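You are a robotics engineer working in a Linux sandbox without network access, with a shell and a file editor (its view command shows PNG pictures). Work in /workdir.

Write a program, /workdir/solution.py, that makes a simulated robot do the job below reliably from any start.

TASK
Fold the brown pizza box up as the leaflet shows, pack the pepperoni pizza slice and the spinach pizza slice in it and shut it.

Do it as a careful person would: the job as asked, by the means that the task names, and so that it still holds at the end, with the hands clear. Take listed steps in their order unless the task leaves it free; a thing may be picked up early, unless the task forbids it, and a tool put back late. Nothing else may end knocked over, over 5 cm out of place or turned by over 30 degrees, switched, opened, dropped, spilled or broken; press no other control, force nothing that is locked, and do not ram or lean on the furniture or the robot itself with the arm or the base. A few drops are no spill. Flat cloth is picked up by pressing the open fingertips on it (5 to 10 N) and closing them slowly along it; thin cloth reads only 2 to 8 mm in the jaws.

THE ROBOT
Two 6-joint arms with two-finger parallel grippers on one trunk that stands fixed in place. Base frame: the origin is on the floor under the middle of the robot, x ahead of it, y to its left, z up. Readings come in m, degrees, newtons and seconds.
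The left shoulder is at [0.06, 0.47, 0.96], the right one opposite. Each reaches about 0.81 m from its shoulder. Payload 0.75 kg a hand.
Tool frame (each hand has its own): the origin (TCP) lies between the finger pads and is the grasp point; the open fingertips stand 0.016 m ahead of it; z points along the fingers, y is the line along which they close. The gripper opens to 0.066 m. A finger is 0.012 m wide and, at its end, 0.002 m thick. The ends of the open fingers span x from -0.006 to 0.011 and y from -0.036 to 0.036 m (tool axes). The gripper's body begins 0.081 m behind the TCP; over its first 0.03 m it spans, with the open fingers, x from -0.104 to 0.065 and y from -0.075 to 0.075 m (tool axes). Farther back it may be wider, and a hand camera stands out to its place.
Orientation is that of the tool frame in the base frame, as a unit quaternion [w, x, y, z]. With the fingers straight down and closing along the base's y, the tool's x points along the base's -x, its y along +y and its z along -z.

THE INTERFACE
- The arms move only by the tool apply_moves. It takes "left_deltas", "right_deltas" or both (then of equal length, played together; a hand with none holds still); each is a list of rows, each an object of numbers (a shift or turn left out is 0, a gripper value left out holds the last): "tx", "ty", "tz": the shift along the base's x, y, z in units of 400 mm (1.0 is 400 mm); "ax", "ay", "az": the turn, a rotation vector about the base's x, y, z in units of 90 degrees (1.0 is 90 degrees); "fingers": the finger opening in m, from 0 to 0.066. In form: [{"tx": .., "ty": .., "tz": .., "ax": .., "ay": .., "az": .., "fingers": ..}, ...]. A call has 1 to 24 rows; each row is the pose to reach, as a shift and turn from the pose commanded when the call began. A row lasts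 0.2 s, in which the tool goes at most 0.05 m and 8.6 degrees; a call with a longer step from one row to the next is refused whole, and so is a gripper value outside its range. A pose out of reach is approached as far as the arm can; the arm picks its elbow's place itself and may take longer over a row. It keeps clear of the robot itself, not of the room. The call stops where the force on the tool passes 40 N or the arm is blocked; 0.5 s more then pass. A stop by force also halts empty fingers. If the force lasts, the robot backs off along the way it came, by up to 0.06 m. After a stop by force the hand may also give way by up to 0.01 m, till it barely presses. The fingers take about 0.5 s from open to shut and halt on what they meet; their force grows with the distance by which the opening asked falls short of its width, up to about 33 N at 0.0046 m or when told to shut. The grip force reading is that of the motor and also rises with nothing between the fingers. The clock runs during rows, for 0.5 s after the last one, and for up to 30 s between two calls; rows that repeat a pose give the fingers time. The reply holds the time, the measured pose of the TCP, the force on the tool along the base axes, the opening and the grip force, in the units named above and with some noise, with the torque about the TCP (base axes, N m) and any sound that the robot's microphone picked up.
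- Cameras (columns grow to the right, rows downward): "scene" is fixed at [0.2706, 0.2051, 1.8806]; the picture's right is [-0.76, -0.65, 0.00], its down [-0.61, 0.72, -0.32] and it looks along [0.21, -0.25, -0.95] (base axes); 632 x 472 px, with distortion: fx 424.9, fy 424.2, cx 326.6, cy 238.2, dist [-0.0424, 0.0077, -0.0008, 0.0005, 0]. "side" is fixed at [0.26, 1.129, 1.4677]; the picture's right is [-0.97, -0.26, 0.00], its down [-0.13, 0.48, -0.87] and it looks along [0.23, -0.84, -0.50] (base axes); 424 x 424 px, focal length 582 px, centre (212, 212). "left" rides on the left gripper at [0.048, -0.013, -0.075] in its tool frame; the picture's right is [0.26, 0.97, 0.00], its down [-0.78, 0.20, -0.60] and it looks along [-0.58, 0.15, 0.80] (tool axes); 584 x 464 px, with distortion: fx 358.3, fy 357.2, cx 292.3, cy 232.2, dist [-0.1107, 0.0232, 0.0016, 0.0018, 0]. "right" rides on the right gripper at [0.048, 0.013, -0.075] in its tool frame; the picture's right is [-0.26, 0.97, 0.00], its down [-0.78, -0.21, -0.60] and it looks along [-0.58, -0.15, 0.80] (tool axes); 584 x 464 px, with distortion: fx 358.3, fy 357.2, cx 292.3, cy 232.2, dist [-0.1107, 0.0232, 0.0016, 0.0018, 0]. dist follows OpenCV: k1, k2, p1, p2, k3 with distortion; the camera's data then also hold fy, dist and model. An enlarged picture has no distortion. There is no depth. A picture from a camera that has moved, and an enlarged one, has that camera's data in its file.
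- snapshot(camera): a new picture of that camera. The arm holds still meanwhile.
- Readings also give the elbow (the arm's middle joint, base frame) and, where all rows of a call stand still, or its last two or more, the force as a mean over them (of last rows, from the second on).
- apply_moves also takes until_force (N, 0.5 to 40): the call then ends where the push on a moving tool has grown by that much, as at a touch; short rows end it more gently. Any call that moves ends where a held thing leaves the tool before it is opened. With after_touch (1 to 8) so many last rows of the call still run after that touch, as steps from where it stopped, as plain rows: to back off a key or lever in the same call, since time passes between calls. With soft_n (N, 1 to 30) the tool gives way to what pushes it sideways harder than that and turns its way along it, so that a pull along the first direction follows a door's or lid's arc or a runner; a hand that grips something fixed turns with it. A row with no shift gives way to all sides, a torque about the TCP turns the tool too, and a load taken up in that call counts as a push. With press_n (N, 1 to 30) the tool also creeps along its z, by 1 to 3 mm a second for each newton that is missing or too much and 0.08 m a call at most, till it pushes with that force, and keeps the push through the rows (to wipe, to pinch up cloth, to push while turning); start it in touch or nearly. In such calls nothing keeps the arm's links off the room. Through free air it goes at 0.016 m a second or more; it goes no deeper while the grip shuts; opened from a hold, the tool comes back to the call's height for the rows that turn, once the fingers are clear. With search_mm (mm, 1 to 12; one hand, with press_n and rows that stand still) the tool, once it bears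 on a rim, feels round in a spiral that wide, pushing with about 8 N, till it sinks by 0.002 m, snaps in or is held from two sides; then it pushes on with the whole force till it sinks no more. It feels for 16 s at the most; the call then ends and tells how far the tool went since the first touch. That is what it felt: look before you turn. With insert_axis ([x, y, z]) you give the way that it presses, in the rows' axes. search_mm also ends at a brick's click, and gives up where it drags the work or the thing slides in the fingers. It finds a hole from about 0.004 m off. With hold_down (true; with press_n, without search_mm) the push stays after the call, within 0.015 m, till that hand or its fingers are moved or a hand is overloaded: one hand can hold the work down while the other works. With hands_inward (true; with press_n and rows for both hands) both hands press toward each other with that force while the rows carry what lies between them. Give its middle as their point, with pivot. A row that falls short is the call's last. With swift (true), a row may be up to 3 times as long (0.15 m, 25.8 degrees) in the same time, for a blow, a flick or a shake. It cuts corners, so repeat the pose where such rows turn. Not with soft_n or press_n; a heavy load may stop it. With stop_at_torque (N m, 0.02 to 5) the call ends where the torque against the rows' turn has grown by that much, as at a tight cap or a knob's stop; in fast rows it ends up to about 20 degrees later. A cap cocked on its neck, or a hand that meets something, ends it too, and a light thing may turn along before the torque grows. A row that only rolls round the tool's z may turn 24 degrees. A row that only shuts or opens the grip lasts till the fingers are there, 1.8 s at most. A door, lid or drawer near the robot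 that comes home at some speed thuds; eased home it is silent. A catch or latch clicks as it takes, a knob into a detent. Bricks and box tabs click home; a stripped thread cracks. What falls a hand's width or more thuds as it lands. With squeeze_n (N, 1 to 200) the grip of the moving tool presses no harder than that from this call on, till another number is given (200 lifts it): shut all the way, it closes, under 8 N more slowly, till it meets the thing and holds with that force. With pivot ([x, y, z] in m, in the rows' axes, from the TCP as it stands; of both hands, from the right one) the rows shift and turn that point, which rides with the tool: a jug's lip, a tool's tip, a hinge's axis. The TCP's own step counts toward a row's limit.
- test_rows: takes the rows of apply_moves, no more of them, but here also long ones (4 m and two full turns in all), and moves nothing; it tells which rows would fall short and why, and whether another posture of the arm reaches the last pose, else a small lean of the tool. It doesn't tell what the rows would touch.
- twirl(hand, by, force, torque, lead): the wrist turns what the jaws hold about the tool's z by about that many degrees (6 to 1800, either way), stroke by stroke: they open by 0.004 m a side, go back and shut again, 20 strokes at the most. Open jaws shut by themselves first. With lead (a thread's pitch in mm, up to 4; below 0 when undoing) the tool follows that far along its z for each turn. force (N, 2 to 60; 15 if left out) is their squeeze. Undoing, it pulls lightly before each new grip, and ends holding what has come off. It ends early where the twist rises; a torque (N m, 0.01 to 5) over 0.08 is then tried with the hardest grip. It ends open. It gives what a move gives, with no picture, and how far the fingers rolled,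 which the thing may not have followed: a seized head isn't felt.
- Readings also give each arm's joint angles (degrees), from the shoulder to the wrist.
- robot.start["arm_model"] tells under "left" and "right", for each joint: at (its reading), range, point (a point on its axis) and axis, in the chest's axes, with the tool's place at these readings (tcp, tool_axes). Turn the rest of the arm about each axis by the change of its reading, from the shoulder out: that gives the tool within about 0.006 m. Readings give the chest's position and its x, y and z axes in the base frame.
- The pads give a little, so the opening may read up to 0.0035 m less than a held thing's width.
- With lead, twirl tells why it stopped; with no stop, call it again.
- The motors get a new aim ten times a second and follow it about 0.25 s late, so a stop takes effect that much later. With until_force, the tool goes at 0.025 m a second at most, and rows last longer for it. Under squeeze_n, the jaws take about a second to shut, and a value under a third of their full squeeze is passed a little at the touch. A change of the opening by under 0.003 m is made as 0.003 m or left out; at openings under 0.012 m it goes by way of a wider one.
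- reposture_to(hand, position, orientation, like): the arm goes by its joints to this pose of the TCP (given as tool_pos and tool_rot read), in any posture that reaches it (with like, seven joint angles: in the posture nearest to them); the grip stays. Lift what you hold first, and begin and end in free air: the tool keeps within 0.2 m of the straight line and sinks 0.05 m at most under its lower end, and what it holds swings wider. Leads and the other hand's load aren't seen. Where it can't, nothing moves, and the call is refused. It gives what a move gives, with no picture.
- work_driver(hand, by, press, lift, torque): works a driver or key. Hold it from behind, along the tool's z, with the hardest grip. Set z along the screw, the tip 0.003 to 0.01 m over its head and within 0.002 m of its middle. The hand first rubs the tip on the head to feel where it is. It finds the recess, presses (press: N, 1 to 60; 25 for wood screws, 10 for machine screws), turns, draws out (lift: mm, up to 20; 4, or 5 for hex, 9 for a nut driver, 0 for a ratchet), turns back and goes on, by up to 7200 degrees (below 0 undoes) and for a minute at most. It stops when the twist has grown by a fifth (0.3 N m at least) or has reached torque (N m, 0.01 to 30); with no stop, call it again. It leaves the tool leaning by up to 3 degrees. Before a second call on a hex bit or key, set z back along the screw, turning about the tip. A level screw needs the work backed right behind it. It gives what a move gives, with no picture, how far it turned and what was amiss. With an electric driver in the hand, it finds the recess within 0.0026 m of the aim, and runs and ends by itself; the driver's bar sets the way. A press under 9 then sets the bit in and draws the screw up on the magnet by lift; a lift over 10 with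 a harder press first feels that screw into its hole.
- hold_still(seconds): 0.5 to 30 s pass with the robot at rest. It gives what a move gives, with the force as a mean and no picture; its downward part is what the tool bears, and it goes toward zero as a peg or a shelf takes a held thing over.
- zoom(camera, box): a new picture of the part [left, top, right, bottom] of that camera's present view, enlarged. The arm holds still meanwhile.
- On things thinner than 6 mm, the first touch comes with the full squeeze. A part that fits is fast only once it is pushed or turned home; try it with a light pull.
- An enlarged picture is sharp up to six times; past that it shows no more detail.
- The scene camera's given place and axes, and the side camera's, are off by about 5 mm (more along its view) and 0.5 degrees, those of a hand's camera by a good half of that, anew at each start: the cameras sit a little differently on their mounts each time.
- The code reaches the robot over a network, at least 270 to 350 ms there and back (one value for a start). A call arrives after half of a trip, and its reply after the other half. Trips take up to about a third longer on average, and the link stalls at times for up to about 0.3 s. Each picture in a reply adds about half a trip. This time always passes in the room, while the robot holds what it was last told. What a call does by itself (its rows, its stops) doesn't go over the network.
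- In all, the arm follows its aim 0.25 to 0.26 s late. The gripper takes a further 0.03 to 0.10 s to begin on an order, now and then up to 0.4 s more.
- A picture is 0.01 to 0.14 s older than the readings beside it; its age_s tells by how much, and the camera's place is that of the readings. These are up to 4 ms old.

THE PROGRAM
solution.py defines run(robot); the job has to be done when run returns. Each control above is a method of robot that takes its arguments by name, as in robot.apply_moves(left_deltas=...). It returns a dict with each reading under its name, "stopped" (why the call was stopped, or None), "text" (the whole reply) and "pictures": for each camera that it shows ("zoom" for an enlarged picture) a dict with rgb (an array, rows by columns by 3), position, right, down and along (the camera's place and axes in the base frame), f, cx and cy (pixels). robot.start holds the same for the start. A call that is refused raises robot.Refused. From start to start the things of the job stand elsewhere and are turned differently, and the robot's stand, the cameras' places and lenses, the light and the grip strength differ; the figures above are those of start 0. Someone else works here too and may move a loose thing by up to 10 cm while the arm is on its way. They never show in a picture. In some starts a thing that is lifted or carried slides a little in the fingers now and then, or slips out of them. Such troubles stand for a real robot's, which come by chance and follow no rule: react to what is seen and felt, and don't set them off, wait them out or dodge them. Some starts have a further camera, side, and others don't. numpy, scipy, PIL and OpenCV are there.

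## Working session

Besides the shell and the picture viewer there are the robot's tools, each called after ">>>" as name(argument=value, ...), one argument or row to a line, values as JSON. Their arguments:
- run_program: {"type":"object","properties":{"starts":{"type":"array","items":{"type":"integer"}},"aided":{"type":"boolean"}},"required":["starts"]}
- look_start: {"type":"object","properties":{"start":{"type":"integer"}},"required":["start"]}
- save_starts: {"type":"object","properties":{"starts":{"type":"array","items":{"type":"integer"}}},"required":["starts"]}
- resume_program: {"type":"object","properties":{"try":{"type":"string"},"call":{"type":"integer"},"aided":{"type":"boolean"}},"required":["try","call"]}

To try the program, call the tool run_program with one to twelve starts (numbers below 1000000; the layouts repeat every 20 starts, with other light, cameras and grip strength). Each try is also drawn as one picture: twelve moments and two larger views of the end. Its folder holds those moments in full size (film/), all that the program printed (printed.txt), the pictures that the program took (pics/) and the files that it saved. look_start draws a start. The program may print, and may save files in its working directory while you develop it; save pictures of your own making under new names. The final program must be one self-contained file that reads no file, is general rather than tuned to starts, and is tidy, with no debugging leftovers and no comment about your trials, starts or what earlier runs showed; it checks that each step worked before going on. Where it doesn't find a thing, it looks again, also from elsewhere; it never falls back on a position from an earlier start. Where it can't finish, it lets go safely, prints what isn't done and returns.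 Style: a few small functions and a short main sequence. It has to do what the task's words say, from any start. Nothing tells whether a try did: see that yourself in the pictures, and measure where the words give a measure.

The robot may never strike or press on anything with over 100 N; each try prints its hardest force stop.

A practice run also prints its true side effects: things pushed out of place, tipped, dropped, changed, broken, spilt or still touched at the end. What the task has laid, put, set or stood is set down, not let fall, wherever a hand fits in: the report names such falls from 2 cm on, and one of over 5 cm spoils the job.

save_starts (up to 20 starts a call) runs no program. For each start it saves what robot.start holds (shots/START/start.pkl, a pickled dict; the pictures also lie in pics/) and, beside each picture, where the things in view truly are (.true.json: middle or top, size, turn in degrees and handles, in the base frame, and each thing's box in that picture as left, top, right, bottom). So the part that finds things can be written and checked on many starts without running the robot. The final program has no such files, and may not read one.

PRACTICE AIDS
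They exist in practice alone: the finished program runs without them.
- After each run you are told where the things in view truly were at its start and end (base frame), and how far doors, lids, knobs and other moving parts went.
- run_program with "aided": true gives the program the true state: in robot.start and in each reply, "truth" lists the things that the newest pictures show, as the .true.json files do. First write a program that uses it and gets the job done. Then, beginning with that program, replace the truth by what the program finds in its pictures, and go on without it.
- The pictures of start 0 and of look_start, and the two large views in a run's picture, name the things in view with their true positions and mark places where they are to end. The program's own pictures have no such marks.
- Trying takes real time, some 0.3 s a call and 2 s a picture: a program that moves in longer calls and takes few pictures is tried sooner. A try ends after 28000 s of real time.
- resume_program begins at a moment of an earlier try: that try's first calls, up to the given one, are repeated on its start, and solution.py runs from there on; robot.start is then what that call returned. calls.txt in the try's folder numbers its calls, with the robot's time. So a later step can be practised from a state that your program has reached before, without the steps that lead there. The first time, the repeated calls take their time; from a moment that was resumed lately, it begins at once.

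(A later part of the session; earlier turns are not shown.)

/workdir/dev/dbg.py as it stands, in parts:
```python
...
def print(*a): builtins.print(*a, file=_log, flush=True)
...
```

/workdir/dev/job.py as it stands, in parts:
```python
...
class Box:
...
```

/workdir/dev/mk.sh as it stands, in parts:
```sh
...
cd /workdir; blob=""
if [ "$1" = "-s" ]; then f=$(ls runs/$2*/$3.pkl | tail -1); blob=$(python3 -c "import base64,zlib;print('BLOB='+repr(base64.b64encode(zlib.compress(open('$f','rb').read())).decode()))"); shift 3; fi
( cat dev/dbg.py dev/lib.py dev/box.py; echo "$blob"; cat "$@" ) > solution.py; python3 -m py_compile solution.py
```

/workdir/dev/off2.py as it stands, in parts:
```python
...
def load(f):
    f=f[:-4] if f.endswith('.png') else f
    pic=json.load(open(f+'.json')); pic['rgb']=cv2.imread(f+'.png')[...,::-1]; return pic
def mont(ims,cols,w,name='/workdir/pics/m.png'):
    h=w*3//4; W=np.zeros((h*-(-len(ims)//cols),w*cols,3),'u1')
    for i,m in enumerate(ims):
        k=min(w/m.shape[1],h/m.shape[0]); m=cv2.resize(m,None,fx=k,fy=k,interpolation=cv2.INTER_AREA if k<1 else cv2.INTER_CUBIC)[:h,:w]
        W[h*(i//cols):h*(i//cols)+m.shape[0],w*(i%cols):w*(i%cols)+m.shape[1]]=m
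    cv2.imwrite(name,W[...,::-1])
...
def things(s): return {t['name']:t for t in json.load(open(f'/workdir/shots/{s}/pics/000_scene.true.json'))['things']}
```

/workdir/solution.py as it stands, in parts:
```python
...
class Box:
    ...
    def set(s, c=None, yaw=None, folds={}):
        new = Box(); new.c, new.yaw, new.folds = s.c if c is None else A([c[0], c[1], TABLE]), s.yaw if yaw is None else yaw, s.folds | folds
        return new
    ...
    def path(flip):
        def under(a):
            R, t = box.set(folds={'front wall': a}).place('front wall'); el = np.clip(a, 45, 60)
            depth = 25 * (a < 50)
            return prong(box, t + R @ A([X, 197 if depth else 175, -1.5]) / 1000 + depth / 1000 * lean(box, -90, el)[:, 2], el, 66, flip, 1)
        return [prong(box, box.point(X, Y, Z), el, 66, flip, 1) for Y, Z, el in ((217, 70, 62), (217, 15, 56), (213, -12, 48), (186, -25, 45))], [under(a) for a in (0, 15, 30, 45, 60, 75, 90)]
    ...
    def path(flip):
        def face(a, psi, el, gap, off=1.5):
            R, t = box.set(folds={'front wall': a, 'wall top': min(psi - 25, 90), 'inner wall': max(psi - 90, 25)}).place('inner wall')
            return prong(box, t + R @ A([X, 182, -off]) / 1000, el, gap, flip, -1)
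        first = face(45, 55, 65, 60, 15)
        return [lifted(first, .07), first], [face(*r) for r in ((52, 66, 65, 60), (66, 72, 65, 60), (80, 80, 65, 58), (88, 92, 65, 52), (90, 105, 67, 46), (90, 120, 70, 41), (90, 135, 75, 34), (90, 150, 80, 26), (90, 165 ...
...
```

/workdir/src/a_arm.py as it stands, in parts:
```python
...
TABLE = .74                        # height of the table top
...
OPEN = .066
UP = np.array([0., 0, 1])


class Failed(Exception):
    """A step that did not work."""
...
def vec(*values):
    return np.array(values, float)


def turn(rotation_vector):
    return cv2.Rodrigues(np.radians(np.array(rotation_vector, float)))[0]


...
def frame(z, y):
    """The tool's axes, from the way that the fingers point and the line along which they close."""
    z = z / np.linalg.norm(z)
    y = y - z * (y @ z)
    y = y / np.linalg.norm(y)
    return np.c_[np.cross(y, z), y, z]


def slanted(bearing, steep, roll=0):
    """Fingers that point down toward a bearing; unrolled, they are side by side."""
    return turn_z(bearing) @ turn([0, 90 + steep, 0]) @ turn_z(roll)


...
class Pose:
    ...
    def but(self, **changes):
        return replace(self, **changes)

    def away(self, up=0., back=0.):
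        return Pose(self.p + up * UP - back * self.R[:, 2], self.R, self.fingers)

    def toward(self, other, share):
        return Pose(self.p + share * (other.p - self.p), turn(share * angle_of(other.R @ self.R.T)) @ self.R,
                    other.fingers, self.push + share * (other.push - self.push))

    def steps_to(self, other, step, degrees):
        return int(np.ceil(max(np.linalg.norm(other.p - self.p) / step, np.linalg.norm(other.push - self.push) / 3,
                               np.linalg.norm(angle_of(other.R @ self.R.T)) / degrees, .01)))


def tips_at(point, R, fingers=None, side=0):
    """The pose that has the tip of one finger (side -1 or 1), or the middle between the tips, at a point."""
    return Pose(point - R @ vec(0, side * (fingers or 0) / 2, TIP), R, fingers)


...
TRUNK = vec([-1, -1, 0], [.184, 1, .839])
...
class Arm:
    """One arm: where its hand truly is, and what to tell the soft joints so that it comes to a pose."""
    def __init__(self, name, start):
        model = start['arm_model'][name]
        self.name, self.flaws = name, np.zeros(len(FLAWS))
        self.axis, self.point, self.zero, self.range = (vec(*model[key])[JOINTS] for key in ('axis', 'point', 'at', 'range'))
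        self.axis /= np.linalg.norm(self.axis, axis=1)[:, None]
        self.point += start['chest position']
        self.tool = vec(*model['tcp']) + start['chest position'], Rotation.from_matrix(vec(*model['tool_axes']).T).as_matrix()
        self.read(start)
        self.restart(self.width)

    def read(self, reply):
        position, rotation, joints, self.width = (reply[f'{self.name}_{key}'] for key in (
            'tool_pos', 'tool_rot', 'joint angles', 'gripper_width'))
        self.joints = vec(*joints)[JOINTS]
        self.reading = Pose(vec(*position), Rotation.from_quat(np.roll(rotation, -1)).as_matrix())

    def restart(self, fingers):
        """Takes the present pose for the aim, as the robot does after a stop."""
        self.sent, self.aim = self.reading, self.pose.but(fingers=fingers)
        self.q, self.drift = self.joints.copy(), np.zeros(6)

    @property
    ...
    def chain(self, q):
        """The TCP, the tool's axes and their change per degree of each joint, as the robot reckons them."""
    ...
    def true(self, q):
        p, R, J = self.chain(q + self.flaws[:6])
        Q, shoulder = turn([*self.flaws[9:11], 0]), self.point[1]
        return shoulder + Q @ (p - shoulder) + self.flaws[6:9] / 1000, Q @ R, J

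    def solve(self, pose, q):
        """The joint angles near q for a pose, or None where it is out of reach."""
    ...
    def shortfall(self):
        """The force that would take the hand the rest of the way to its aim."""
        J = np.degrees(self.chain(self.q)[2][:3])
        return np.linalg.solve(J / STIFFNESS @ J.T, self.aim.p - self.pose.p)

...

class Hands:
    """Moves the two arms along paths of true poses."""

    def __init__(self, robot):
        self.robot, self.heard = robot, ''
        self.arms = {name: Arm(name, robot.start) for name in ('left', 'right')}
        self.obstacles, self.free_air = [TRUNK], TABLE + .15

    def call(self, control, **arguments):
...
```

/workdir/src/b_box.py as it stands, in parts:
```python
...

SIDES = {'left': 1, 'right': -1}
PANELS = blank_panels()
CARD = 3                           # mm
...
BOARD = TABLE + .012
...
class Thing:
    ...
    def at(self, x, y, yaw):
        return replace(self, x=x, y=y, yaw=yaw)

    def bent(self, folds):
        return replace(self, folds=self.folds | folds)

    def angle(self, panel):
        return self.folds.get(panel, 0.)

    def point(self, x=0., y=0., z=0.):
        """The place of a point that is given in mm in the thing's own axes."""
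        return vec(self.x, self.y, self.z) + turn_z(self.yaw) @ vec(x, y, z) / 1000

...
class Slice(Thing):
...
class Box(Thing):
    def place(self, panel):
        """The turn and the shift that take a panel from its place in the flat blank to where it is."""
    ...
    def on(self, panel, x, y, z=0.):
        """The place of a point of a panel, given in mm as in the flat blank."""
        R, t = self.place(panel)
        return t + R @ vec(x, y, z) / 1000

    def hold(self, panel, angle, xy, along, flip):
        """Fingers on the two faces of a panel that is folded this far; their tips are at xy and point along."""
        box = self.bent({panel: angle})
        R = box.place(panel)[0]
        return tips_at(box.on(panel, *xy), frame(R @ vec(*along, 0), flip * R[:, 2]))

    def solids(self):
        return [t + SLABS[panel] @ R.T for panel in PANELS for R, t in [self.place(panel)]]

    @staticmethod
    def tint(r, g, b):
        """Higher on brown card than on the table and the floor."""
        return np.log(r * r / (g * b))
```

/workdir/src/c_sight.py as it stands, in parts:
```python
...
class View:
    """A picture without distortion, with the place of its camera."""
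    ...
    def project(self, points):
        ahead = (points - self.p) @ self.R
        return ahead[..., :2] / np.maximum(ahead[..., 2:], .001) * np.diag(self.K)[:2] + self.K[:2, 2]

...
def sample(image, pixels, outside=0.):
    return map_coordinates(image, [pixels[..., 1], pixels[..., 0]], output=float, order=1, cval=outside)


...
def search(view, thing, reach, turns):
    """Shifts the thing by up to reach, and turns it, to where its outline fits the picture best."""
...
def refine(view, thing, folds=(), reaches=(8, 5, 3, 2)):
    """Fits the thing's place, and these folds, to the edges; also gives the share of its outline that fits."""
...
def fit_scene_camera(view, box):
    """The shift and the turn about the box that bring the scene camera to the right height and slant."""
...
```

View /workdir/start0/pics/000_scene.png

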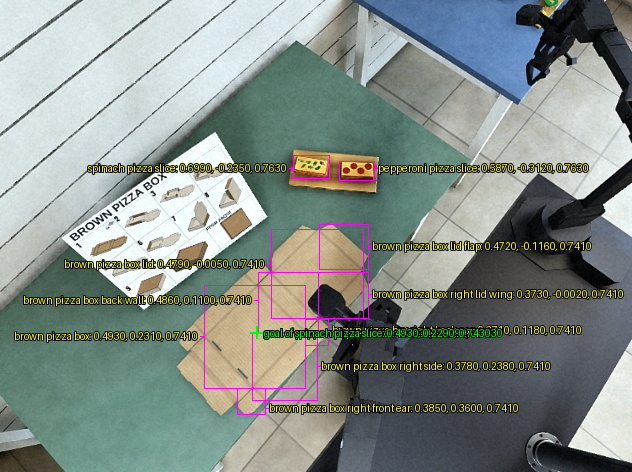

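```bash
cd /workdir; cat > dev/an18.py <<'E'
exec(open('/workdir/dev/off2.py').read())
ims=[]
for s in range(20):
    v=View(load(f'shots/{s}/pics/000_scene')); T=things(s); b=T['brown pizza box']; true=Box(*b['centre'][:2],b['yaw']%360-180)
    fit_scene_camera(v,refine(v,search(v,true,.03,range(-4,5,2)))[0]); box=refine(v,search(v,true,.03,range(-4,5,2)))[0]
    v.p=v.p+true.point()-box.point()
    xs=np.arange(.25,.8,.002); ys=np.arange(-.55,.6,.002); G=np.stack(np.meshgrid(xs,ys,indexing='ij')+[np.full((len(xs),len(ys)),TABLE)],-1) if 0 else np.dstack([*np.meshgrid(xs,ys,indexing='ij'),np.full((len(xs),len(ys)),TABLE)])
    U=v.project(G); im=np.dstack([sample(c,U) for c in v.rgb])-8; g=sample(v.green,U)
    m=cv2.erode((g>.25).astype('u1'),np.ones((9,1)),anchor=(0,0)); e=xs[m.argmax(0)]
    print(s,[round(float(np.median(e[(ys>a)&(ys<a+.1)])),3) for a in np.arange(-.45,.55,.1)],[ (t['centre'][:2],t['yaw']) for n,t in T.items() if 'slice' in n],[n for n in T if 'box' not in n and 'slice' not in n])
    im=np.ascontiguousarray(np.clip(im,0,255).astype('u1'))
    for x in (.35,.45,.7): im[int((x-.25)/.002)]=(255,0,255)
    im[:,int((-.15+.55)/.002)]=(255,0,255); ims.append(np.ascontiguousarray(im[::-1,::-1]))
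W=np.vstack([np.hstack(ims[i:i+4]) for i in range(0,20,4)]); cv2.imwrite('pics/m.png',cv2.resize(W,None,fx=.75,fy=.75,interpolation=cv2.INTER_AREA)[...,::-1])
E
python3 dev/an18.py
```

```text
0 [0.35, 0.35, 0.35, 0.352, 0.607, 0.624, 0.632, 0.638, 0.352, 0.352] [([0.587, -0.312], -53.0), ([0.699, -0.235], -60.0)] []
1 [0.36, 0.358, 0.386, 0.385, 0.368, 0.356, 0.356, 0.354, 0.44, 0.457] [([0.433, -0.236], -91.0), ([0.568, -0.247], -98.0)] ['serving board']
2 [0.462, 0.353, 0.352, 0.622, 0.618, 0.624, 0.62, 0.614, 0.354, 0.356] [([0.517, -0.273], -104.0), ([0.647, -0.313], -111.0)] []
3 [0.35, 0.35, 0.35, 0.35, 0.62, 0.352, 0.352, 0.352, 0.352, 0.354] [([0.574, -0.25], -71.0), ([0.705, -0.212], -78.0)] []
4 [0.346, 0.346, 0.346, 0.347, 0.511, 0.454, 0.472, 0.348, 0.348, 0.35] [([0.515, -0.286], -72.0), ([0.646, -0.25], -79.0)] []
5 [0.379, 0.344, 0.346, 0.346, 0.525, 0.578, 0.62, 0.656, 0.352, 0.354] [([0.535, -0.265], -101.0), ([0.667, -0.298], -108.0)] []
6 [0.336, 0.34, 0.34, 0.428, 0.578, 0.604, 0.622, 0.638, 0.604, 0.373] [([0.487, -0.31], -68.0), ([0.616, -0.266], -75.0)] []
7 [0.35, 0.348, 0.35, 0.516, 0.572, 0.603, 0.624, 0.64, 0.35, 0.35] [([0.524, -0.237], -94.0), ([0.658, -0.254], -101.0)] []
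8 [0.35, 0.35, 0.35, 0.35, 0.35, 0.62, 0.622, 0.614, 0.352, 0.352] [([0.567, -0.254], -89.0), ([0.703, -0.257], -96.0)] []
9 [0.369, 0.356, 0.354, 0.354, 0.354, 0.628, 0.622, 0.612, 0.617, 0.533] [([0.599, -0.297], -76.0), ([0.732, -0.271], -83.0)] []
10 [0.452, 0.566, 0.427, 0.459, 0.536, 0.594, 0.634, 0.659, 0.352, 0.369] [([0.478, -0.234], -116.0), ([0.597, -0.301], -123.0)] ['serving board']
11 [0.356, 0.356, 0.354, 0.537, 0.578, 0.608, 0.626, 0.641, 0.354, 0.354] [([0.572, -0.321], -64.0), ([0.697, -0.267], -71.0)] []
12 [0.356, 0.354, 0.354, 0.354, 0.602, 0.606, 0.608, 0.606, 0.554, 0.354] [([0.537, -0.281], -80.0), ([0.672, -0.264], -87.0)] []
13 [0.348, 0.348, 0.348, 0.616, 0.616, 0.63, 0.632, 0.632, 0.35, 0.352] [([0.527, -0.287], -91.0), ([0.663, -0.296], -98.0)] []
14 [0.363, 0.362, 0.423, 0.57, 0.622, 0.356, 0.676, 0.696, 0.403, 0.365] [([0.478, -0.302], -74.0), ([0.611, -0.272], -81.0)] ['serving board']
15 [0.346, 0.348, 0.348, 0.503, 0.558, 0.592, 0.614, 0.632, 0.594, 0.354] [([0.5, -0.28], -104.0), ([0.63, -0.319], -111.0)] []
16 [0.358, 0.356, 0.356, 0.356, 0.523, 0.589, 0.644, 0.356, 0.358, 0.356] [([0.454, -0.224], -106.0), ([0.583, -0.268], -113.0)] []
17 [0.35, 0.35, 0.35, 0.552, 0.564, 0.606, 0.628, 0.636, 0.358, 0.358] [([0.544, -0.265], -81.0), ([0.679, -0.251], -88.0)] []
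18 [0.344, 0.342, 0.344, 0.346, 0.617, 0.348, 0.638, 0.643, 0.354, 0.354] [([0.527, -0.322], -74.0), ([0.659, -0.292], -81.0)] []
19 [0.35, 0.35, 0.35, 0.594, 0.607, 0.614, 0.618, 0.363, 0.354, 0.393] [([0.524, -0.323], -61.0), ([0.645, -0.263], -68.0)] []
```

View /workdir/pics/m.png

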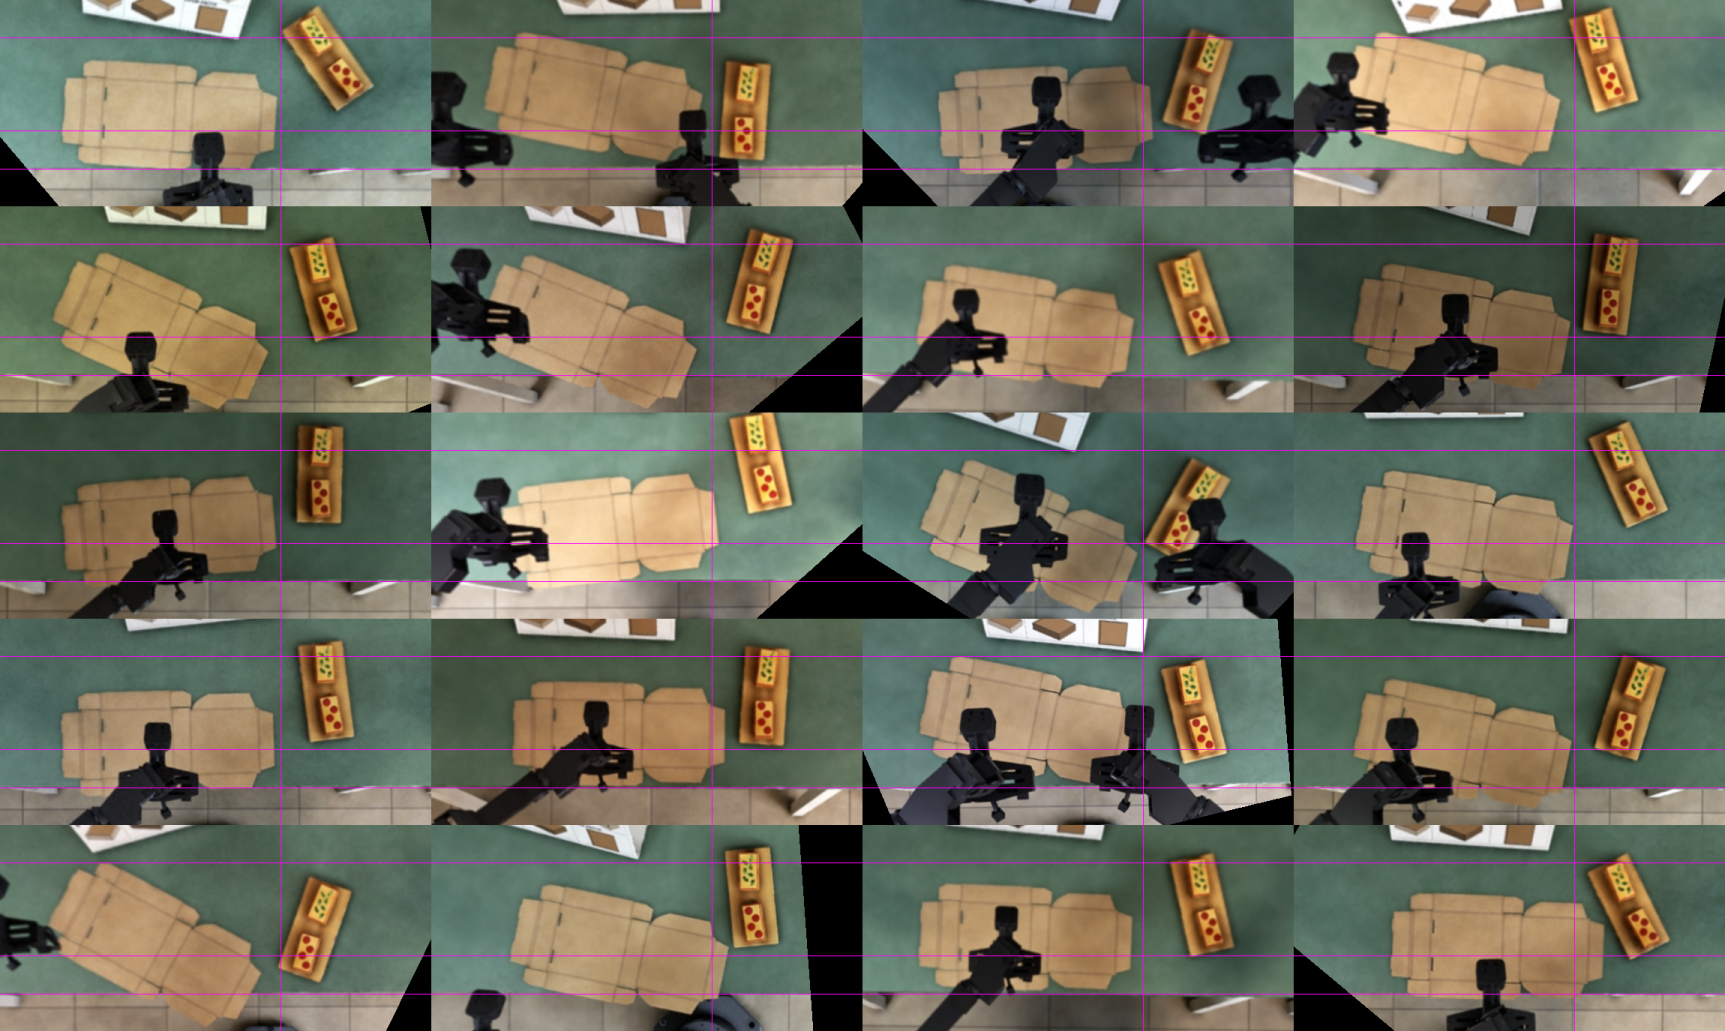

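```bash
cd /workdir; python3 - <<'E'
exec(open('/workdir/dev/off2.py').read())
mont([load(f'shots/{s}/pics/000_scene')['rgb'] for s in (11,17)],2,632)
for s in range(20):
    S=pickle.load(open(f'shots/{s}/start.pkl','rb')); a=Arm('left',S); print(s,a.point[1].round(3),S['chest position'],S['pictures']['scene']['position'],end=' | ')
E
```

```text
0 [0.06 0.47 0.96] [0.0001, -0.0, 0.9598] [0.271 0.205 1.881] | 1 [0.06 0.47 0.96] [-0.0001, -0.0, 0.9599] [ 0.335 -0.194  1.757] | 2 [0.06 0.47 0.96] [-0.0001, 0.0001, 0.96] [0.291 0.261 1.746] | 3 [0.06 0.47 0.96] [0.0, 0.0001, 0.9601] [ 0.081 -0.292  2.239] | 4 [0.06 0.47 0.96] [0.0002, -0.0, 0.9598] [ 0.223 -0.087  1.967] | 5 [0.06 0.47 0.96] [0.0001, 0.0, 0.9599] [ 0.117 -0.299  1.892] | 6 [0.06 0.47 0.96] [-0.0001, -0.0001, 0.9601] [ 0.128 -0.12   2.298] | 7 [0.06 0.47 0.96] [-0.0001, 0.0002, 0.96] [0.213 0.078 1.912] | 8 [0.06 0.47 0.96] [-0.0, -0.0, 0.9599] [0.178 0.014 2.287] | 9 [0.06 0.47 0.96] [0.0, 0.0, 0.96] [ 0.224 -0.251  1.919] | 10 [0.06 0.47 0.96] [-0.0, 0.0001, 0.96] [0.239 0.251 1.744] | 11 [0.06 0.47 0.96] [-0.0001, 0.0001, 0.9602] [0.512 0.027 1.959] | 12 [0.06 0.47 0.96] [0.0001, -0.0002, 0.9601] [0.264 0.025 1.942] | 13 [0.06 0.47 0.96] [-0.0001, 0.0001, 0.9601] [ 0.067 -0.077  2.235] | 14 [0.06 0.47 0.96] [-0.0, 0.0001, 0.96] [ 0.275 -0.051  1.763] | 15 [0.06 0.47 0.96] [0.0, 0.0001, 0.9601] [ 0.247 -0.097  1.948] | 16 [0.06 0.47 0.96] [-0.0001, -0.0001, 0.9599] [ 0.314 -0.33   1.931] | 17 [0.06 0.47 0.96] [-0.0001, 0.0001, 0.9601] [ 0.557 -0.392  1.974] | 18 [0.06 0.47 0.96] [0.0, 0.0001, 0.96] [0.151 0.189 2.264] | 19 [0.06 0.47 0.96] [-0.0001, -0.0001, 0.96] [0.302 0.152 1.861] | 
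```

View /workdir/pics/m.png

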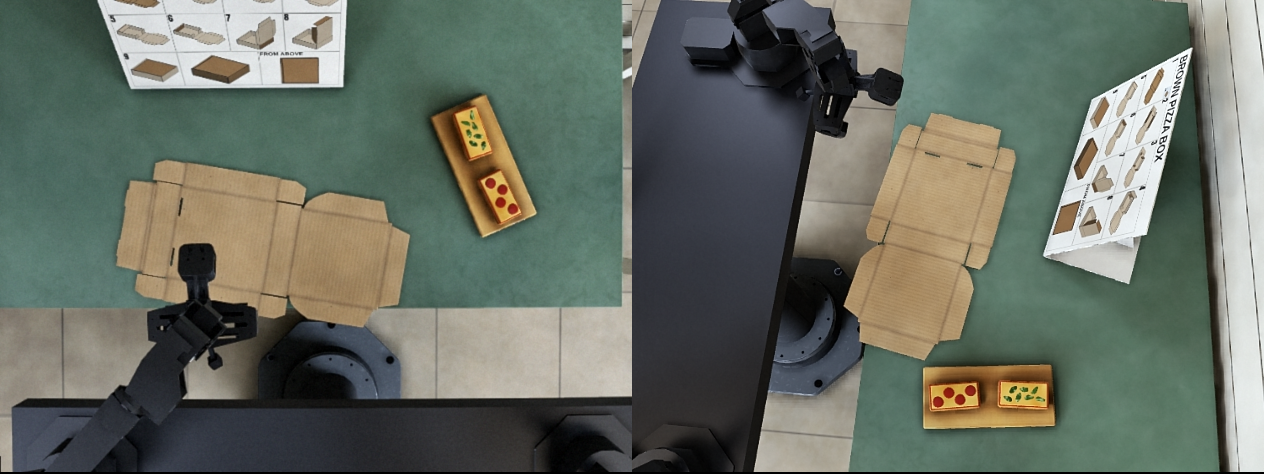

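```bash
cd /workdir; python3 - <<'E'
s=open('src/a_arm.py').read()
i=s.index('class Hands:')
s=s[:i]+'''class Body:
    """The link to the robot, and what its two hands have in common."""

    def __init__(self, robot):
        self.robot, self.heard = robot, ''
        self.hands = Hand('left', self), Hand('right', self)
        self.obstacles, self.free_air = [TRUNK], TABLE + .15

    def ask(self, control, **arguments):
        try:
            return getattr(self.robot, control)(**arguments)
        except self.robot.Refused as refusal:
            raise Failed(f'the robot refused {control}: {refusal}')

    def call(self, control, **arguments):
        reply = self.ask(control, **arguments)
        for hand in self.hands:
            hand.read(reply)
        self.heard += ' '.join(re.findall('heard:.*', reply['text']))
        return reply['stopped']

    def halt(self, why):
        for hand in self.hands:
            hand.restart(hand.aim.fingers)
        raise Failed(why)

    def move(self, paths, step=.03, degrees=6, wait=0., squeeze=None):
        """Moves hands together through their lists of poses, and waits at the end for some seconds."""
        rows = []
        for aims in zip(*paths.values()):
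            legs = [(hand, hand.aim, aim) for hand, aim in zip(paths, aims)]
            n = max(old.steps_to(new, step, degrees) for _, old, new in legs)
            rows += [{hand: hand.command(old.toward(new, (i + 1) / n)) for hand, old, new in legs} for i in range(n)]
            for hand, old, new in legs:
                hand.aim = new.but(fingers=old.fingers) if new.fingers is None else new
        self.play(rows + rows[-1:] * round(wait / .2), {'squeeze_n': squeeze} if squeeze else {})

    def play(self, rows, options):
        """Sends rows of poses. Card that slides in the fingers stops a call and slackens both arms: then it goes on."""
        idle, slides = {}, 0
        while rows:
            last, part = {hand: hand.sent for hand in rows[0] | idle}, []
            while rows and len(part) < 24:
                row = idle | rows[0]
                n = max(last[hand].steps_to(row[hand], .047, 8.2) for hand in row)
                last = {hand: last[hand].toward(row[hand], 1 / n) for hand in row}
                part.append(last)
                rows = rows[n == 1:]
            stop = self.call('apply_moves', **{f'{hand.name}_deltas': [hand.row(row[hand]) for row in part] for hand in last}, **options)
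            for hand in last:
                hand.sent = last[hand]
            if stop and ('held thing' not in stop or slides > 8):
                self.halt(f'a move was stopped: {stop}')
            if stop:
                idle, slides = {hand: hand.sent.but(fingers=None) for hand in self.hands}, slides + 1
                rows = part[int(re.search(r'\\d+', stop)[0]) - 1:] + rows
                for hand in self.hands:
                    hand.sent = hand.reading


class Hand(Arm):
    """Moves one arm along paths of true poses."""

    def __init__(self, name, body):
        super().__init__(name, body.robot.start)
        self.body = body

    def move(self, path, **how):
        self.body.move({self: path if isinstance(path, list) else [path]}, **how)

    def grip(self, width, squeeze=None, wait=.8):
        """Sets the fingers where the hand is, and gives the opening that they come to."""
        self.move(self.aim.but(fingers=width), squeeze=squeeze, wait=wait)
        return self.width

    def release(self, width):
        self.grip(width, wait=.4)
        self.move(self.aim.away(back=.06), step=.025)

    def lift(self):
        self.move([self.aim.away(), self.aim.away(.08)], step=.025)

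    def follow(self, path, force):
        """Keeps to a path against a load, leaning on it as hard as is needed, up to this force."""
        push = self.aim.push
        for pose in path:
            for _ in range(3):
                self.move(pose.but(push=push), step=.004)
                push = push + .7 * self.shortfall()
                push *= force / max(force, np.linalg.norm(push))
                if np.linalg.norm(self.aim.p - self.pose.p) < .003:
                    break

    def begin(self, ways):
        """Of several ways to do a thing, each a list of paths, takes the one that suits the arm and goes above its start."""
        aloft = lambda pose: pose.away(max(0, self.body.free_air - pose.p[2]))
        postures = [self.posture(sum(way, [aloft(way[0][0])]), self.body.obstacles) for way in ways]
        (_, q), way = max(zip(postures, ways), key=lambda option: option[0][0])
        if q is None:
            raise Failed(f'the {self.name} hand has no way to {way[0][0].p.round(2)}')
        if self.aim.p[2] < self.body.free_air - .005:
            self.move(aloft(self.aim))
        p, R, _ = self.chain(q)
        stop = self.body.call('reposture_to', hand=self.name, position=p.tolist(), like=np.insert(q, 2, 0).tolist(),
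                              orientation=np.roll(Rotation.from_matrix(R).as_quat(), 1).tolist())
        if stop:
            self.body.halt(f'the {self.name} arm was stopped on its way: {stop}')
        self.drift, self.q = np.sign(q - self.q), q
        self.sent, self.aim = Pose(p, R), aloft(way[0][0]).but(fingers=self.aim.fingers)
        return way

    def park(self):
        """Takes the hand out of the scene camera's view of the work."""
        spot = Pose(vec(.28, .64 * SIDES[self.name], 1.03), slanted(0, 90))
        if np.linalg.norm(self.aim.p - spot.p) > .08:
            self.begin([[[spot]]])
'''
s=s.replace("UP = np.array([0., 0, 1])\n","UP = np.array([0., 0, 1])\nSIDES = {'left': 1, 'right': -1}\nFLIPS = 1, -1                      # a hand can do most things either way round\n")
open('src/a_arm.py','w').write(s)
s=open('src/b_box.py').read()
s=s.replace("SIDES = {'left': 1, 'right': -1}\n","")
s=s.replace('''    def hold(self, panel, angle, xy, along, flip):
        """Fingers on the two faces of a panel that is folded this far; their tips are at xy and point along."""
        box = self.bent({panel: angle})
        R = box.place(panel)[0]
        return tips_at(box.on(panel, *xy), frame(R @ vec(*along, 0), flip * R[:, 2]))
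''','''    def hold(self, panel, angle, xy, along, flip):
        """Fingers on the two faces of a panel that is folded this far; their tips are at xy and point along."""
        box = self.bent({panel: angle})
        R = box.place(panel)[0]
        return tips_at(box.on(panel, *xy), frame(R @ vec(*along, 0), flip * R[:, 2]))

    def facing(self, bearing, steep, roll=0):
        return slanted(self.yaw + bearing, steep, roll)

    def swung(self, total):
        """The box with its lid brought round this far from lying flat; the back wall takes its share."""
        wall = min(89., .68 * total)
        return self.bent({'back wall': wall, 'lid': total - wall})
''')
open('src/b_box.py','w').write(s)
E
cat > src/f_shut.py <<'E'


# ---------------------------------------------------------------- packing and shutting

def pack(job, piece, X):
    """Lays a slice lengthwise in the box, X mm from its middle."""
    def way(steep, flip):
        def astride(point, bearing):
            R = slanted(bearing, steep, 90 - 90 * flip)
            return tips_at(point - R[:, 2] * .005 / R[2, 2], R)
        take, put = astride(piece.point(z=10), piece.yaw), astride(job.box.point(X, -5, 14), job.box.yaw + 90)
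        return [take.away(.06).but(fingers=OPEN)], [take], [take.away(.09), put.away(.1)], [put]

    hand = job.right
    above, take, carry, put = hand.begin([way(steep, flip) for steep in (75, 62, 50) for flip in FLIPS])
    hand.move(above)
    hand.move(take, step=.015)
    hand.grip(0, squeeze=4, wait=1.6)
    hand.move(carry[0], step=.015)
    hand.move(carry[1])
    hand.move(put, step=.012)
    hand.grip(.062)
    hand.lift()


def astride_wing(box, total, out, flip, clear=0):
    """One finger on the raised lid and the other on the outside of its far wing."""
    box, pitch = box.swung(total), min(135 - total, 55)
    axes = box.place('lid')[0] @ turn([0, 25, 0])
    R = frame(axes @ turn([-pitch, 0, 0])[:, 2], flip * axes[:, 0])
    return tips_at(box.on('lid', -82 - out, -280, 25 - clear - 6 * abs(np.sin(np.radians(pitch)))), R, .062, -flip)


def tuck_wings(job):
    """Swings the lid over, and lowers it with both wings pressed in, so that they go inside the side walls."""
    def far(flip):
        pose = lambda total, out, clear=0: astride_wing(box, total, out, flip, clear)
        return ([pose(rest, 30, 25)] + [pose(total, 30) for total in np.linspace(rest, 130, 7)],
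                [pose(total, 0) for total in lowering], [pose(lowering[-1], 20), pose(lowering[-1], 20, 50)])

    def near(flip):
        def pose(total, out, clear=0):
            return tips_at(box.swung(total).on('lid', 83 + out, -280, 25 - clear), box.facing(-150, 48, 90 - 90 * flip), 0.)
        return [pose(130, 40, 30), pose(130, 30)], [pose(total, 0) for total in lowering], [pose(lowering[-1], 20), pose(lowering[-1], 25, 40)]

    box, lowering = job.box, (130, 140, 150, 159)
    rest = box.angle('back wall') + box.angle('lid')
    hold_ridge(job)
    swing, far_lower, far_leave = job.left.begin([far(flip) for flip in FLIPS])
    job.left.move(swing, step=.02); mark(job, 'swung')
    job.right.lift(); mark(job, 'free')
    beside, near_lower, near_leave = job.right.begin([near(flip) for flip in FLIPS])
    job.right.move(beside, step=.02); mark(job, 'beside', 'right')
    job.body.move({job.left: far_lower[:1], job.right: near_lower[:1]}, step=.008); mark(job, 'pressed', 'right')
    job.body.move({job.left: far_lower[1:3], job.right: near_lower[1:3]}, step=.008); mark(job, 'lower')
    job.body.move({job.left: far_lower[3:], job.right: near_lower[3:]}, step=.008); mark(job, 'low')
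    job.right.move(near_leave, step=.015); mark(job, 'left holds')
    job.box = box.swung(lowering[-1])
    return far_leave
E
cat > src/e_fold.py <<'E'


# ---------------------------------------------------------------- folding

def press(job, hand, point, bearing, steep, rolls, opening, force):
    """Holds the card down with the fingertips."""
    downs = [tips_at(job.box.point(*point), job.box.facing(bearing, steep, roll), opening) for roll in rolls]
    above, [down] = hand.begin([[[down.away(.07), down.away(.015)], [down]] for down in downs])
    hand.move(above)
    hand.move([down, down.but(push=-force * UP)], step=.008)


def hold_ridge(job):
    press(job, job.right, (-15, 93, 51), -90, 60, [180], .06, 12)
E
cat > src/d_job.py <<'E'


class Job:
    def __init__(self, robot):
        self.body = Body(robot)
        self.left, self.right = self.body.hands
E
cat > dev/dbg2.py <<'E'

# ================= debug layer
import json, pickle, builtins, base64, zlib, time
np.set_printoptions(precision=3, suppress=True, linewidth=200)
_log = open('log.txt', 'w'); _n = [0]; _last = {}
def print(*a): builtins.print(*a, file=_log, flush=True)
def _key(n): return {'lid flap': 'flap'}.get(n, n).replace('lid wing', 'wing')
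def truth(r): return {_key(t['name'].replace('brown pizza box ', '')): t for t in r.get('truth', [])}
def angles(r): return {n: t['now'] for n, t in truth(r).items() if 'now' in t}
def short(f): return ' '.join(f"{''.join(w[0] for w in n.split())}={v:.0f}" for n, v in sorted(f.items()) if abs(v) > 2)
_ask = Body.ask
def ask(self, control, **k):
    _n[0] += 1; r = _ask(self, control, **k)
    if 'left_tool_pos' in r: _last.update(r)
    _last['reply'] = r
    if r.get('stopped'): print('STOP', _n[0], r['stopped'])
    if 'heard' in r['text']: print('HEARD', _n[0], re.findall('heard:.*', r['text']))
    return r
Body.ask = ask
def dzoom(job, cam, p, size):
    pics = job.body.robot.start['pictures'] | _cams; cam = cam if cam in pics else 'scene'; pic = pics[cam]
    d = vec(*p) - pic['position']; z = d @ pic['along']
    u = pic['cx'] + pic['f'] * (d @ pic['right']) / z; v = pic['cy'] + pic['f'] * (d @ pic['down']) / z
    H, W = (424, 424) if cam == 'side' else (472, 632); w = min(pic['f'] * size / z / 2, W / 2); h = w * H / W
    u = np.clip(u, w, W - w); v = np.clip(v, h, H - h)
    return job.body.ask('zoom', camera=cam, box=[int(u - w), int(v - h), int(u + w), int(v + h)])
_cams = {}; _shown = {}
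def mark(job, tag, *cams, at=(0, 0, 70), size=.4):
    r = dzoom(job, 'side', job.box.point(*at), size); t = truth(r); b = t.get('brown pizza box'); f = angles(r)
    new = {n: v for n, v in f.items() if abs(v - _shown.get(n, 0)) > 1.5}; _shown.update(new)
    hs = ' '.join(f"{h.name[0]}{((h.pose.p - h.aim.p) * 1000).round().astype(int)}F{vec(*_last.get(h.name + '_wrist_force', [0])).round().astype(int)}w{h.width * 1000:.0f}" for h in job.body.hands if abs(h.aim.p[1]) < .55)
    print(f'[{_n[0]}] {tag}:', short({n: v + 1e-9 for n, v in new.items()}), b and (b['centre'][:2], round(b['yaw'] % 360 - 360 * (b['yaw'] % 360 > 200) - 180), b['tilt']), hs)
    for c in cams: job.body.ask('snapshot', camera=c) if c != 'scene' else dzoom(job, 'scene', job.box.point(*at), size)
    return t
def true_look(job):
    r = dzoom(job, 'scene', job.box.point(0, -60, 20), .8); t = truth(r); b = t.get('brown pizza box')
    if b: job.box = job.box.at(*b['centre'][:2], job.box.yaw + (b['yaw'] - job.box.yaw) % 360 - 180)
    return t
def save(job, name):
    robot, job.body.robot = job.body.robot, None
    def plain(o):
        if isinstance(o, (Job, Body, Hand, Pose, Thing, View)) or type(o).__name__ == 'Eyes':
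            if id(o) not in seen: seen[id(o)] = None; seen[id(o)] = type(o).__name__, {k: plain(v) for k, v in o.__dict__.items() if not (isinstance(o, View) and k in ('rgb', 'green', 'robot'))}
            return {'ref': id(o)}
        if isinstance(o, (list, tuple)): return type(o)(plain(v) for v in o)
        if isinstance(o, dict): return {k: plain(v) for k, v in o.items()}
        return o
    seen = {}; root = plain(job); job.body.robot = robot
    cams = {n: {k: v for k, v in p.items() if k != 'rgb'} for n, p in (robot.start['pictures'] | _cams).items()}
    pickle.dump((root, seen, cams), open(f'{name}.pkl', 'wb')); print('SAVED', name, 'at call', _n[0])
def restore(robot, blob):
    root, seen, cams = pickle.loads(zlib.decompress(base64.b64decode(blob))); _cams.update(cams)
    objs = {i: object.__new__(globals()[c]) for i, (c, _) in seen.items()}
    def real(o):
        if isinstance(o, dict): return objs[o['ref']] if list(o) == ['ref'] else {k: real(v) for k, v in o.items()}
        return type(o)(real(v) for v in o) if isinstance(o, (list, tuple)) else o
    for i, (_, d) in seen.items(): objs[i].__dict__.update(real(d))
    job = real(root); job.body.robot = robot
    return job
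E
cat > dev/mk2.sh <<'E'
#!/bin/bash
# mk2.sh [-s RUN state] [exp.py] -> solution.py with the debug layer
cd /workdir; blob=""
if [ "$1" = "-s" ]; then f=$(ls runs/$2*/$3.pkl | tail -1); blob=$(python3 -c "import base64,zlib;print('BLOB='+repr(base64.b64encode(zlib.compress(open('$f','rb').read())).decode()))"); shift 3; fi
( cat src/*.py dev/dbg2.py; echo "$blob"; for f in "$@"; do cat $f; done ) > solution.py; python3 -m py_compile solution.py
E
cat > dev/mock2.py <<'E'
#!/usr/bin/env python3
"""kinematic dry run of solution.py"""
import os,sys,pickle,builtins,json,time,numpy as np
os.chdir('/tmp'); G={'__name__':'sol'}; import types; M=types.ModuleType('sol'); sys.modules['sol']=M; G=M.__dict__
exec(compile(open('/workdir/solution.py').read(),'/workdir/solution.py','exec'),G)
G['print']=builtins.print; G['MOCK']=True
for n in ('mark','true_look','save'): G[n]=lambda *a,**k: {}
Body,Hand,Arm,Pose=G['Body'],G['Hand'],G['Arm'],G['Pose']
from scipy.spatial.transform import Rotation
SPH=np.array([(0,y,-.096,.025) for y in(-.06,-.02,.02,.06)]+[(-.045,0,-.096,.03),(-.08,0,-.096,.03),(.048,0,-.085,.03),(0,0,-.14,.04),(0,0,-.2,.04),(0,0,-.05,.03),(0,0,-.01,.015)])
last={}; seen=set(); N=[0,0]
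def call(s,name,**k):
    N[0]+=1
    for h in s.hands:
        if name=='reposture_to' and k['hand']==h.name:
            h.joints=np.delete(k['like'],2); h.reading=Pose(*h.chain(h.joints)[:2]); last[h.name]=h.reading.p+SPH[:,:3]@h.reading.R.T
        if h.name+'_deltas' in k:
            N[1]+=len(k[h.name+'_deltas']); h.joints=h.q; h.reading=Pose(*h.chain(h.q)[:2]); h.width=max(h.aim.fingers,.002) if h.aim.fingers or not 3<k.get('squeeze_n',0)<6 else .05
    s.heard+='heard: click, click'
Body.call=call
cmd=Arm.command
def command(s,pose):
    last[s.name]=pose.p+SPH[:,:3]@pose.R.T
    if len(last)==2:
        d=(np.linalg.norm(last['left'][:,None]-last['right'],axis=2)-SPH[:,3]-SPH[:,3,None]).min()
        if d<.03 and (k:=('h',round(d*100))) not in seen: seen.add(k); print('NEAR HAND',s.name,pose.p,round(d*1000))
    return cmd(s,pose)
Arm.command=command
post=Arm.posture; begin=Hand.begin; S=[]
def posture(s,*a): r=post(s,*a); S.append(round(float(r[0]),1)); return r
def beg(s,ways):
    S.clear()
    try: return begin(s,ways)
    finally:
        if max(S)<1 or 'v' in sys.argv: print('posture',sys._getframe(1).f_code.co_name,sys._getframe(2).f_code.co_name,s.name,S,s.q.round())
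Arm.posture=posture; Hand.begin=beg
n=int(os.environ.get('S',12))
class R: Refused=KeyError; start=pickle.load(open(f'/workdir/shots/{n}/start.pkl','rb'))|{'truth':json.load(open(f'/workdir/shots/{n}/pics/000_scene.true.json'))['things']}
if os.path.exists('/workdir/dev/mockeyes.py'): exec(open('/workdir/dev/mockeyes.py').read())
t0=time.time(); G['run'](R); print('mock ok',N,round(time.time()-t0),'s')
E
chmod +x dev/mk2.sh dev/mock2.py
python3 - <<'E'
import pickle,numpy as np
S=pickle.load(open('/workdir/shots/12/start.pkl','rb'))
F={h:pickle.load(open(f'/workdir/pics/flaws_049_start12_{h}.pkl','rb')).round(2).tolist() for h in ('left','right')}
cams={n:{k:(v.tolist() if hasattr(v,'tolist') else v) for k,v in p.items() if k!='rgb'} for n,p in S['pictures'].items()}
import json
open('/workdir/dev/s12.py','w').write(f'FL={F}\nCAMS={cams}\nMODEL={json.loads(json.dumps(S["arm_model"],default=lambda a:a.tolist()))}\n'+'''def job12(robot):
    robot.start['arm_model']=MODEL; _cams.update(CAMS); job=Job(robot)
    for h in job.body.hands: h.flaws=vec(*FL[h.name]); h.restart(h.width)
    return job
''')
print(F)
E
cat > dev/e29.py <<'E'
def run(robot):
    job=job12(robot); job.body.free_air=1.0
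    job.box=Box(.406,.057,-182).bent({'back wall':28,'lid':18,'front wall':90,'wall top':88,'inner wall':92,'left side':89,'right side':89})
    for piece,X in ((Slice(.537,-.281,10,BOARD),39),(Slice(.672,-.264,3,BOARD),-39)):
        pack(job,piece,X); t=mark(job,'packed','scene'); print([(v['centre'],v['yaw'],v['tilt']) for n,v in t.items() if 'slice' in n])
    job.right.park(); true_look(job); save(job,'s13')
    leave=tuck_wings(job); job.leave=leave; save(job,'s14')
E
dev/mk2.sh dev/s12.py dev/e29.py; dev/mock2.py v
```

```text
{'left': [0.36, 0.51, -0.48, -0.64, -0.85, -0.74, -2.79, 0.82, 1.75, -0.39, 0.39, -1.37, 1.48, -0.54, -0.01, 0.27, 0.06], 'right': [0.7, 0.79, 0.05, -2.39, 0.28, 0.84, 2.34, 2.56, 2.47, 0.1, -0.4, 2.59, -0.1, 1.92, -0.05, 0.32, 0.01]}
posture pack run right [-inf, -inf, -inf, -inf, -inf, -inf] [-45.   2.  95.  -0.  84. -45.]Traceback (most recent call last):
  File "/workdir/dev/mock2.py", line 40, in <module>
    t0=time.time(); G['run'](R); print('mock ok',N,round(time.time()-t0),'s')
                    ~~~~~~~~^^^
  File "/workdir/solution.py", line 735, in run
    pack(job,piece,X); t=mark(job,'packed','scene'); print([(v['centre'],v['yaw'],v['tilt']) for n,v in t.items() if 'slice' in n])
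    ~~~~^^^^^^^^^^^^^
  File "/workdir/solution.py", line 619, in pack
    above, take, carry, put = hand.begin([way(steep, flip) for steep in (75, 62, 50) for flip in FLIPS])
                              ~~~~~~~~~~^^^^^^^^^^^^^^^^^^^^^^^^^^^^^^^^^^^^^^^^^^^^^^^^^^^^^^^^^^^^^^^^
  File "/workdir/dev/mock2.py", line 33, in beg
    try: return begin(s,ways)
                ~~~~~^^^^^^^^
  File "/workdir/solution.py", line 299, in begin
    raise Failed(f'the {self.name} hand has no way to {way[0][0].p.round(2)}')
sol.Failed: the right hand has no way to [ 0.53 -0.28  0.83]
```

```bash
cd /workdir; sed -i 's/job.box.yaw + 90)/job.box.yaw - 90)/' src/f_shut.py; dev/mk2.sh dev/s12.py dev/e29.py; dev/mock2.py v
```

```text
posture pack run right [1.9, -inf, 1.9, -inf, 0.7, -inf] [22. 20. 76. -1. 69. 13.]
[]
posture pack run right [-inf, -inf, 1.9, -inf, 1.5, -inf] [ 57.  51.  26.  10.  89. -31.]Traceback (most recent call last):
  File "/workdir/dev/mock2.py", line 40, in <module>
    t0=time.time(); G['run'](R); print('mock ok',N,round(time.time()-t0),'s')
                    ~~~~~~~~^^^
  File "/workdir/solution.py", line 735, in run
    pack(job,piece,X); t=mark(job,'packed','scene'); print([(v['centre'],v['yaw'],v['tilt']) for n,v in t.items() if 'slice' in n])
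    ~~~~^^^^^^^^^^^^^
  File "/workdir/solution.py", line 619, in pack
    above, take, carry, put = hand.begin([way(steep, flip) for steep in (75, 62, 50) for flip in FLIPS])
                              ~~~~~~~~~~^^^^^^^^^^^^^^^^^^^^^^^^^^^^^^^^^^^^^^^^^^^^^^^^^^^^^^^^^^^^^^^^
  File "/workdir/dev/mock2.py", line 33, in beg
    try: return begin(s,ways)
                ~~~~~^^^^^^^^
  File "/workdir/solution.py", line 301, in begin
    self.move(aloft(self.aim))
    ~~~~~~~~~^^^^^^^^^^^^^^^^^
  File "/workdir/solution.py", line 268, in move
    self.body.move({self: path if isinstance(path, list) else [path]}, **how)
    ~~~~~~~~~~~~~~^^^^^^^^^^^^^^^^^^^^^^^^^^^^^^^^^^^^^^^^^^^^^^^^^^^^^^^^^^^
  File "/workdir/solution.py", line 232, in move
    rows += [{hand: hand.command(old.toward(new, (i + 1) / n)) for hand, old, new in legs} for i in range(n)]
                    ~~~~~~~~~~~~^^^^^^^^^^^^^^^^^^^^^^^^^^^^^^
  File "/workdir/dev/mock2.py", line 27, in command
    return cmd(s,pose)
  File "/workdir/solution.py", line 158, in command
    raise Failed(f'the {self.name} hand does not reach {pose.p.round(2)}')
sol.Failed: the right hand does not reach [0.37 0.06 1.  ]
```

```bash
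cd /workdir; python3 - <<'E'
s=open('src/a_arm.py').read()
s=s.replace('''        self.read(start)
        self.restart(self.width)
''','''        self.read(start)
        self.sent = self.reading
        self.restart(self.width)
''')
s=s.replace('''        """Takes the present pose for the aim, as the robot does after a stop."""
        self.sent, self.aim = self.reading, self.pose.but(fingers=fingers)
        self.q, self.drift = self.joints.copy(), np.zeros(6)
''','''        """Takes the present pose for the aim."""
        self.aim, self.q, self.drift = self.pose.but(fingers=fingers), self.joints.copy(), np.zeros(6)
''')
s=s.replace('''        self.obstacles, self.free_air = [TRUNK], TABLE + .15
''','''        self.obstacles = [TRUNK]
''')
s=s.replace('''        for hand in self.hands:
            hand.read(reply)
        self.heard += ' '.join(re.findall('heard:.*', reply['text']))
        return reply['stopped']

    def halt(self, why):
        for hand in self.hands:
            hand.restart(hand.aim.fingers)
        raise Failed(why)
''','''        for hand in self.hands:
            hand.read(reply)
            hand.sent = hand.reading if reply['stopped'] else sent.get(hand, hand.sent)
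        self.heard += ' '.join(re.findall('heard:.*', reply['text']))
        return reply['stopped']
''').replace("    def call(self, control, **arguments):\n","    def call(self, control, sent, **arguments):\n        \"\"\"Runs a control that leaves the hands with these commands, unless it is stopped; tells why it was.\"\"\"\n")
a=s.index("            stop = self.call('apply_moves'"); b=s.index("class Hand(Arm)")
s=s[:a]+'''            commands = {hand: hand.sent.but(fingers=None) for hand in self.hands} | last
            deltas = {f'{hand.name}_deltas': [hand.row(row[hand]) for row in part] for hand in last}
            stop = self.call('apply_moves', commands, **deltas, **options)
            if stop and ('held thing' not in stop or slides > 8):
                raise Failed(f'a move was stopped: {stop}')
            if stop:
                idle, slides, rows = commands, slides + 1, part[int(re.search(r'\\d+', stop)[0]) - 1:] + rows


'''+s[b:]
s=s.replace("        self.body = body\n","        self.body, self.free_air = body, TABLE + .15\n")
a=s.index("    def begin(self, ways)"); b=s.index("    def park(self)")
s=s[:a]+'''    def aloft(self, pose):
        return pose.away(max(0, self.free_air - pose.p[2]))

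    def rise(self):
        """Goes straight up toward free air, as far as the arm reaches."""
        for up in np.arange(self.free_air - self.aim.p[2], .005, -.02):
            if self.solve(self.aim.away(up), self.q) is not None:
                return self.move(self.aim.away(up))

    def begin(self, ways):
        """Of several ways to do a thing, each a list of paths, takes the one that suits the arm and goes above its start."""
        postures = [self.posture(sum(way, [self.aloft(way[0][0])]), self.body.obstacles) for way in ways]
        (_, q), way = max(zip(postures, ways), key=lambda option: option[0][0])
        if q is None:
            raise Failed(f'the {self.name} hand has no way to {way[0][0].p.round(2)}')
        self.rise()
        p, R, _ = self.chain(q)
        stop = self.body.call('reposture_to', {self: Pose(p, R)}, hand=self.name, position=p.tolist(), like=np.insert(q, 2, 0).tolist(),
                              orientation=np.roll(Rotation.from_matrix(R).as_quat(), 1).tolist())
        if stop:
            raise Failed(f'the {self.name} arm was stopped on its way: {stop}')
        self.aim, self.q, self.drift = self.aloft(way[0][0]).but(fingers=self.aim.fingers), q, np.sign(q - self.q)
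        return way

'''+s[b:]
open('src/a_arm.py','w').write(s)
s=open('dev/mock2.py').read()
s=s.replace("def call(s,name,**k):\n    N[0]+=1\n    for h in s.hands:\n","def call(s,name,sent,**k):\n    N[0]+=1\n    for h in s.hands:\n        h.sent=sent.get(h,h.sent)\n")
open('dev/mock2.py','w').write(s)
E
sed -i 's/job.body.free_air=1.0/job.left.free_air=1.0/' dev/e29.py; dev/mk2.sh dev/s12.py dev/e29.py; dev/mock2.py v
```

```text
posture pack run right [1.9, -inf, 1.9, -inf, 0.7, -inf] [22. 25. 89. -2. 51. 14.]
[]
posture pack run right [-inf, -inf, 1.9, -inf, 1.5, -inf] [21. 45. 57. -8. 51. 22.]
[]
posture park run right [1.9] [-39. -16. 112.   2.  82. -39.]
posture press hold_ridge right [1.8] [ 42.  31.  84.  32.  47. 117.]
posture tuck_wings run left [1.0, 0.9] [ -4.  36.  78.  70. 103.  45.]
posture tuck_wings run right [1.9, -inf] [ 78.  32.  82. -43.  46.  77.]
mock ok [35, 194] 5 s
```

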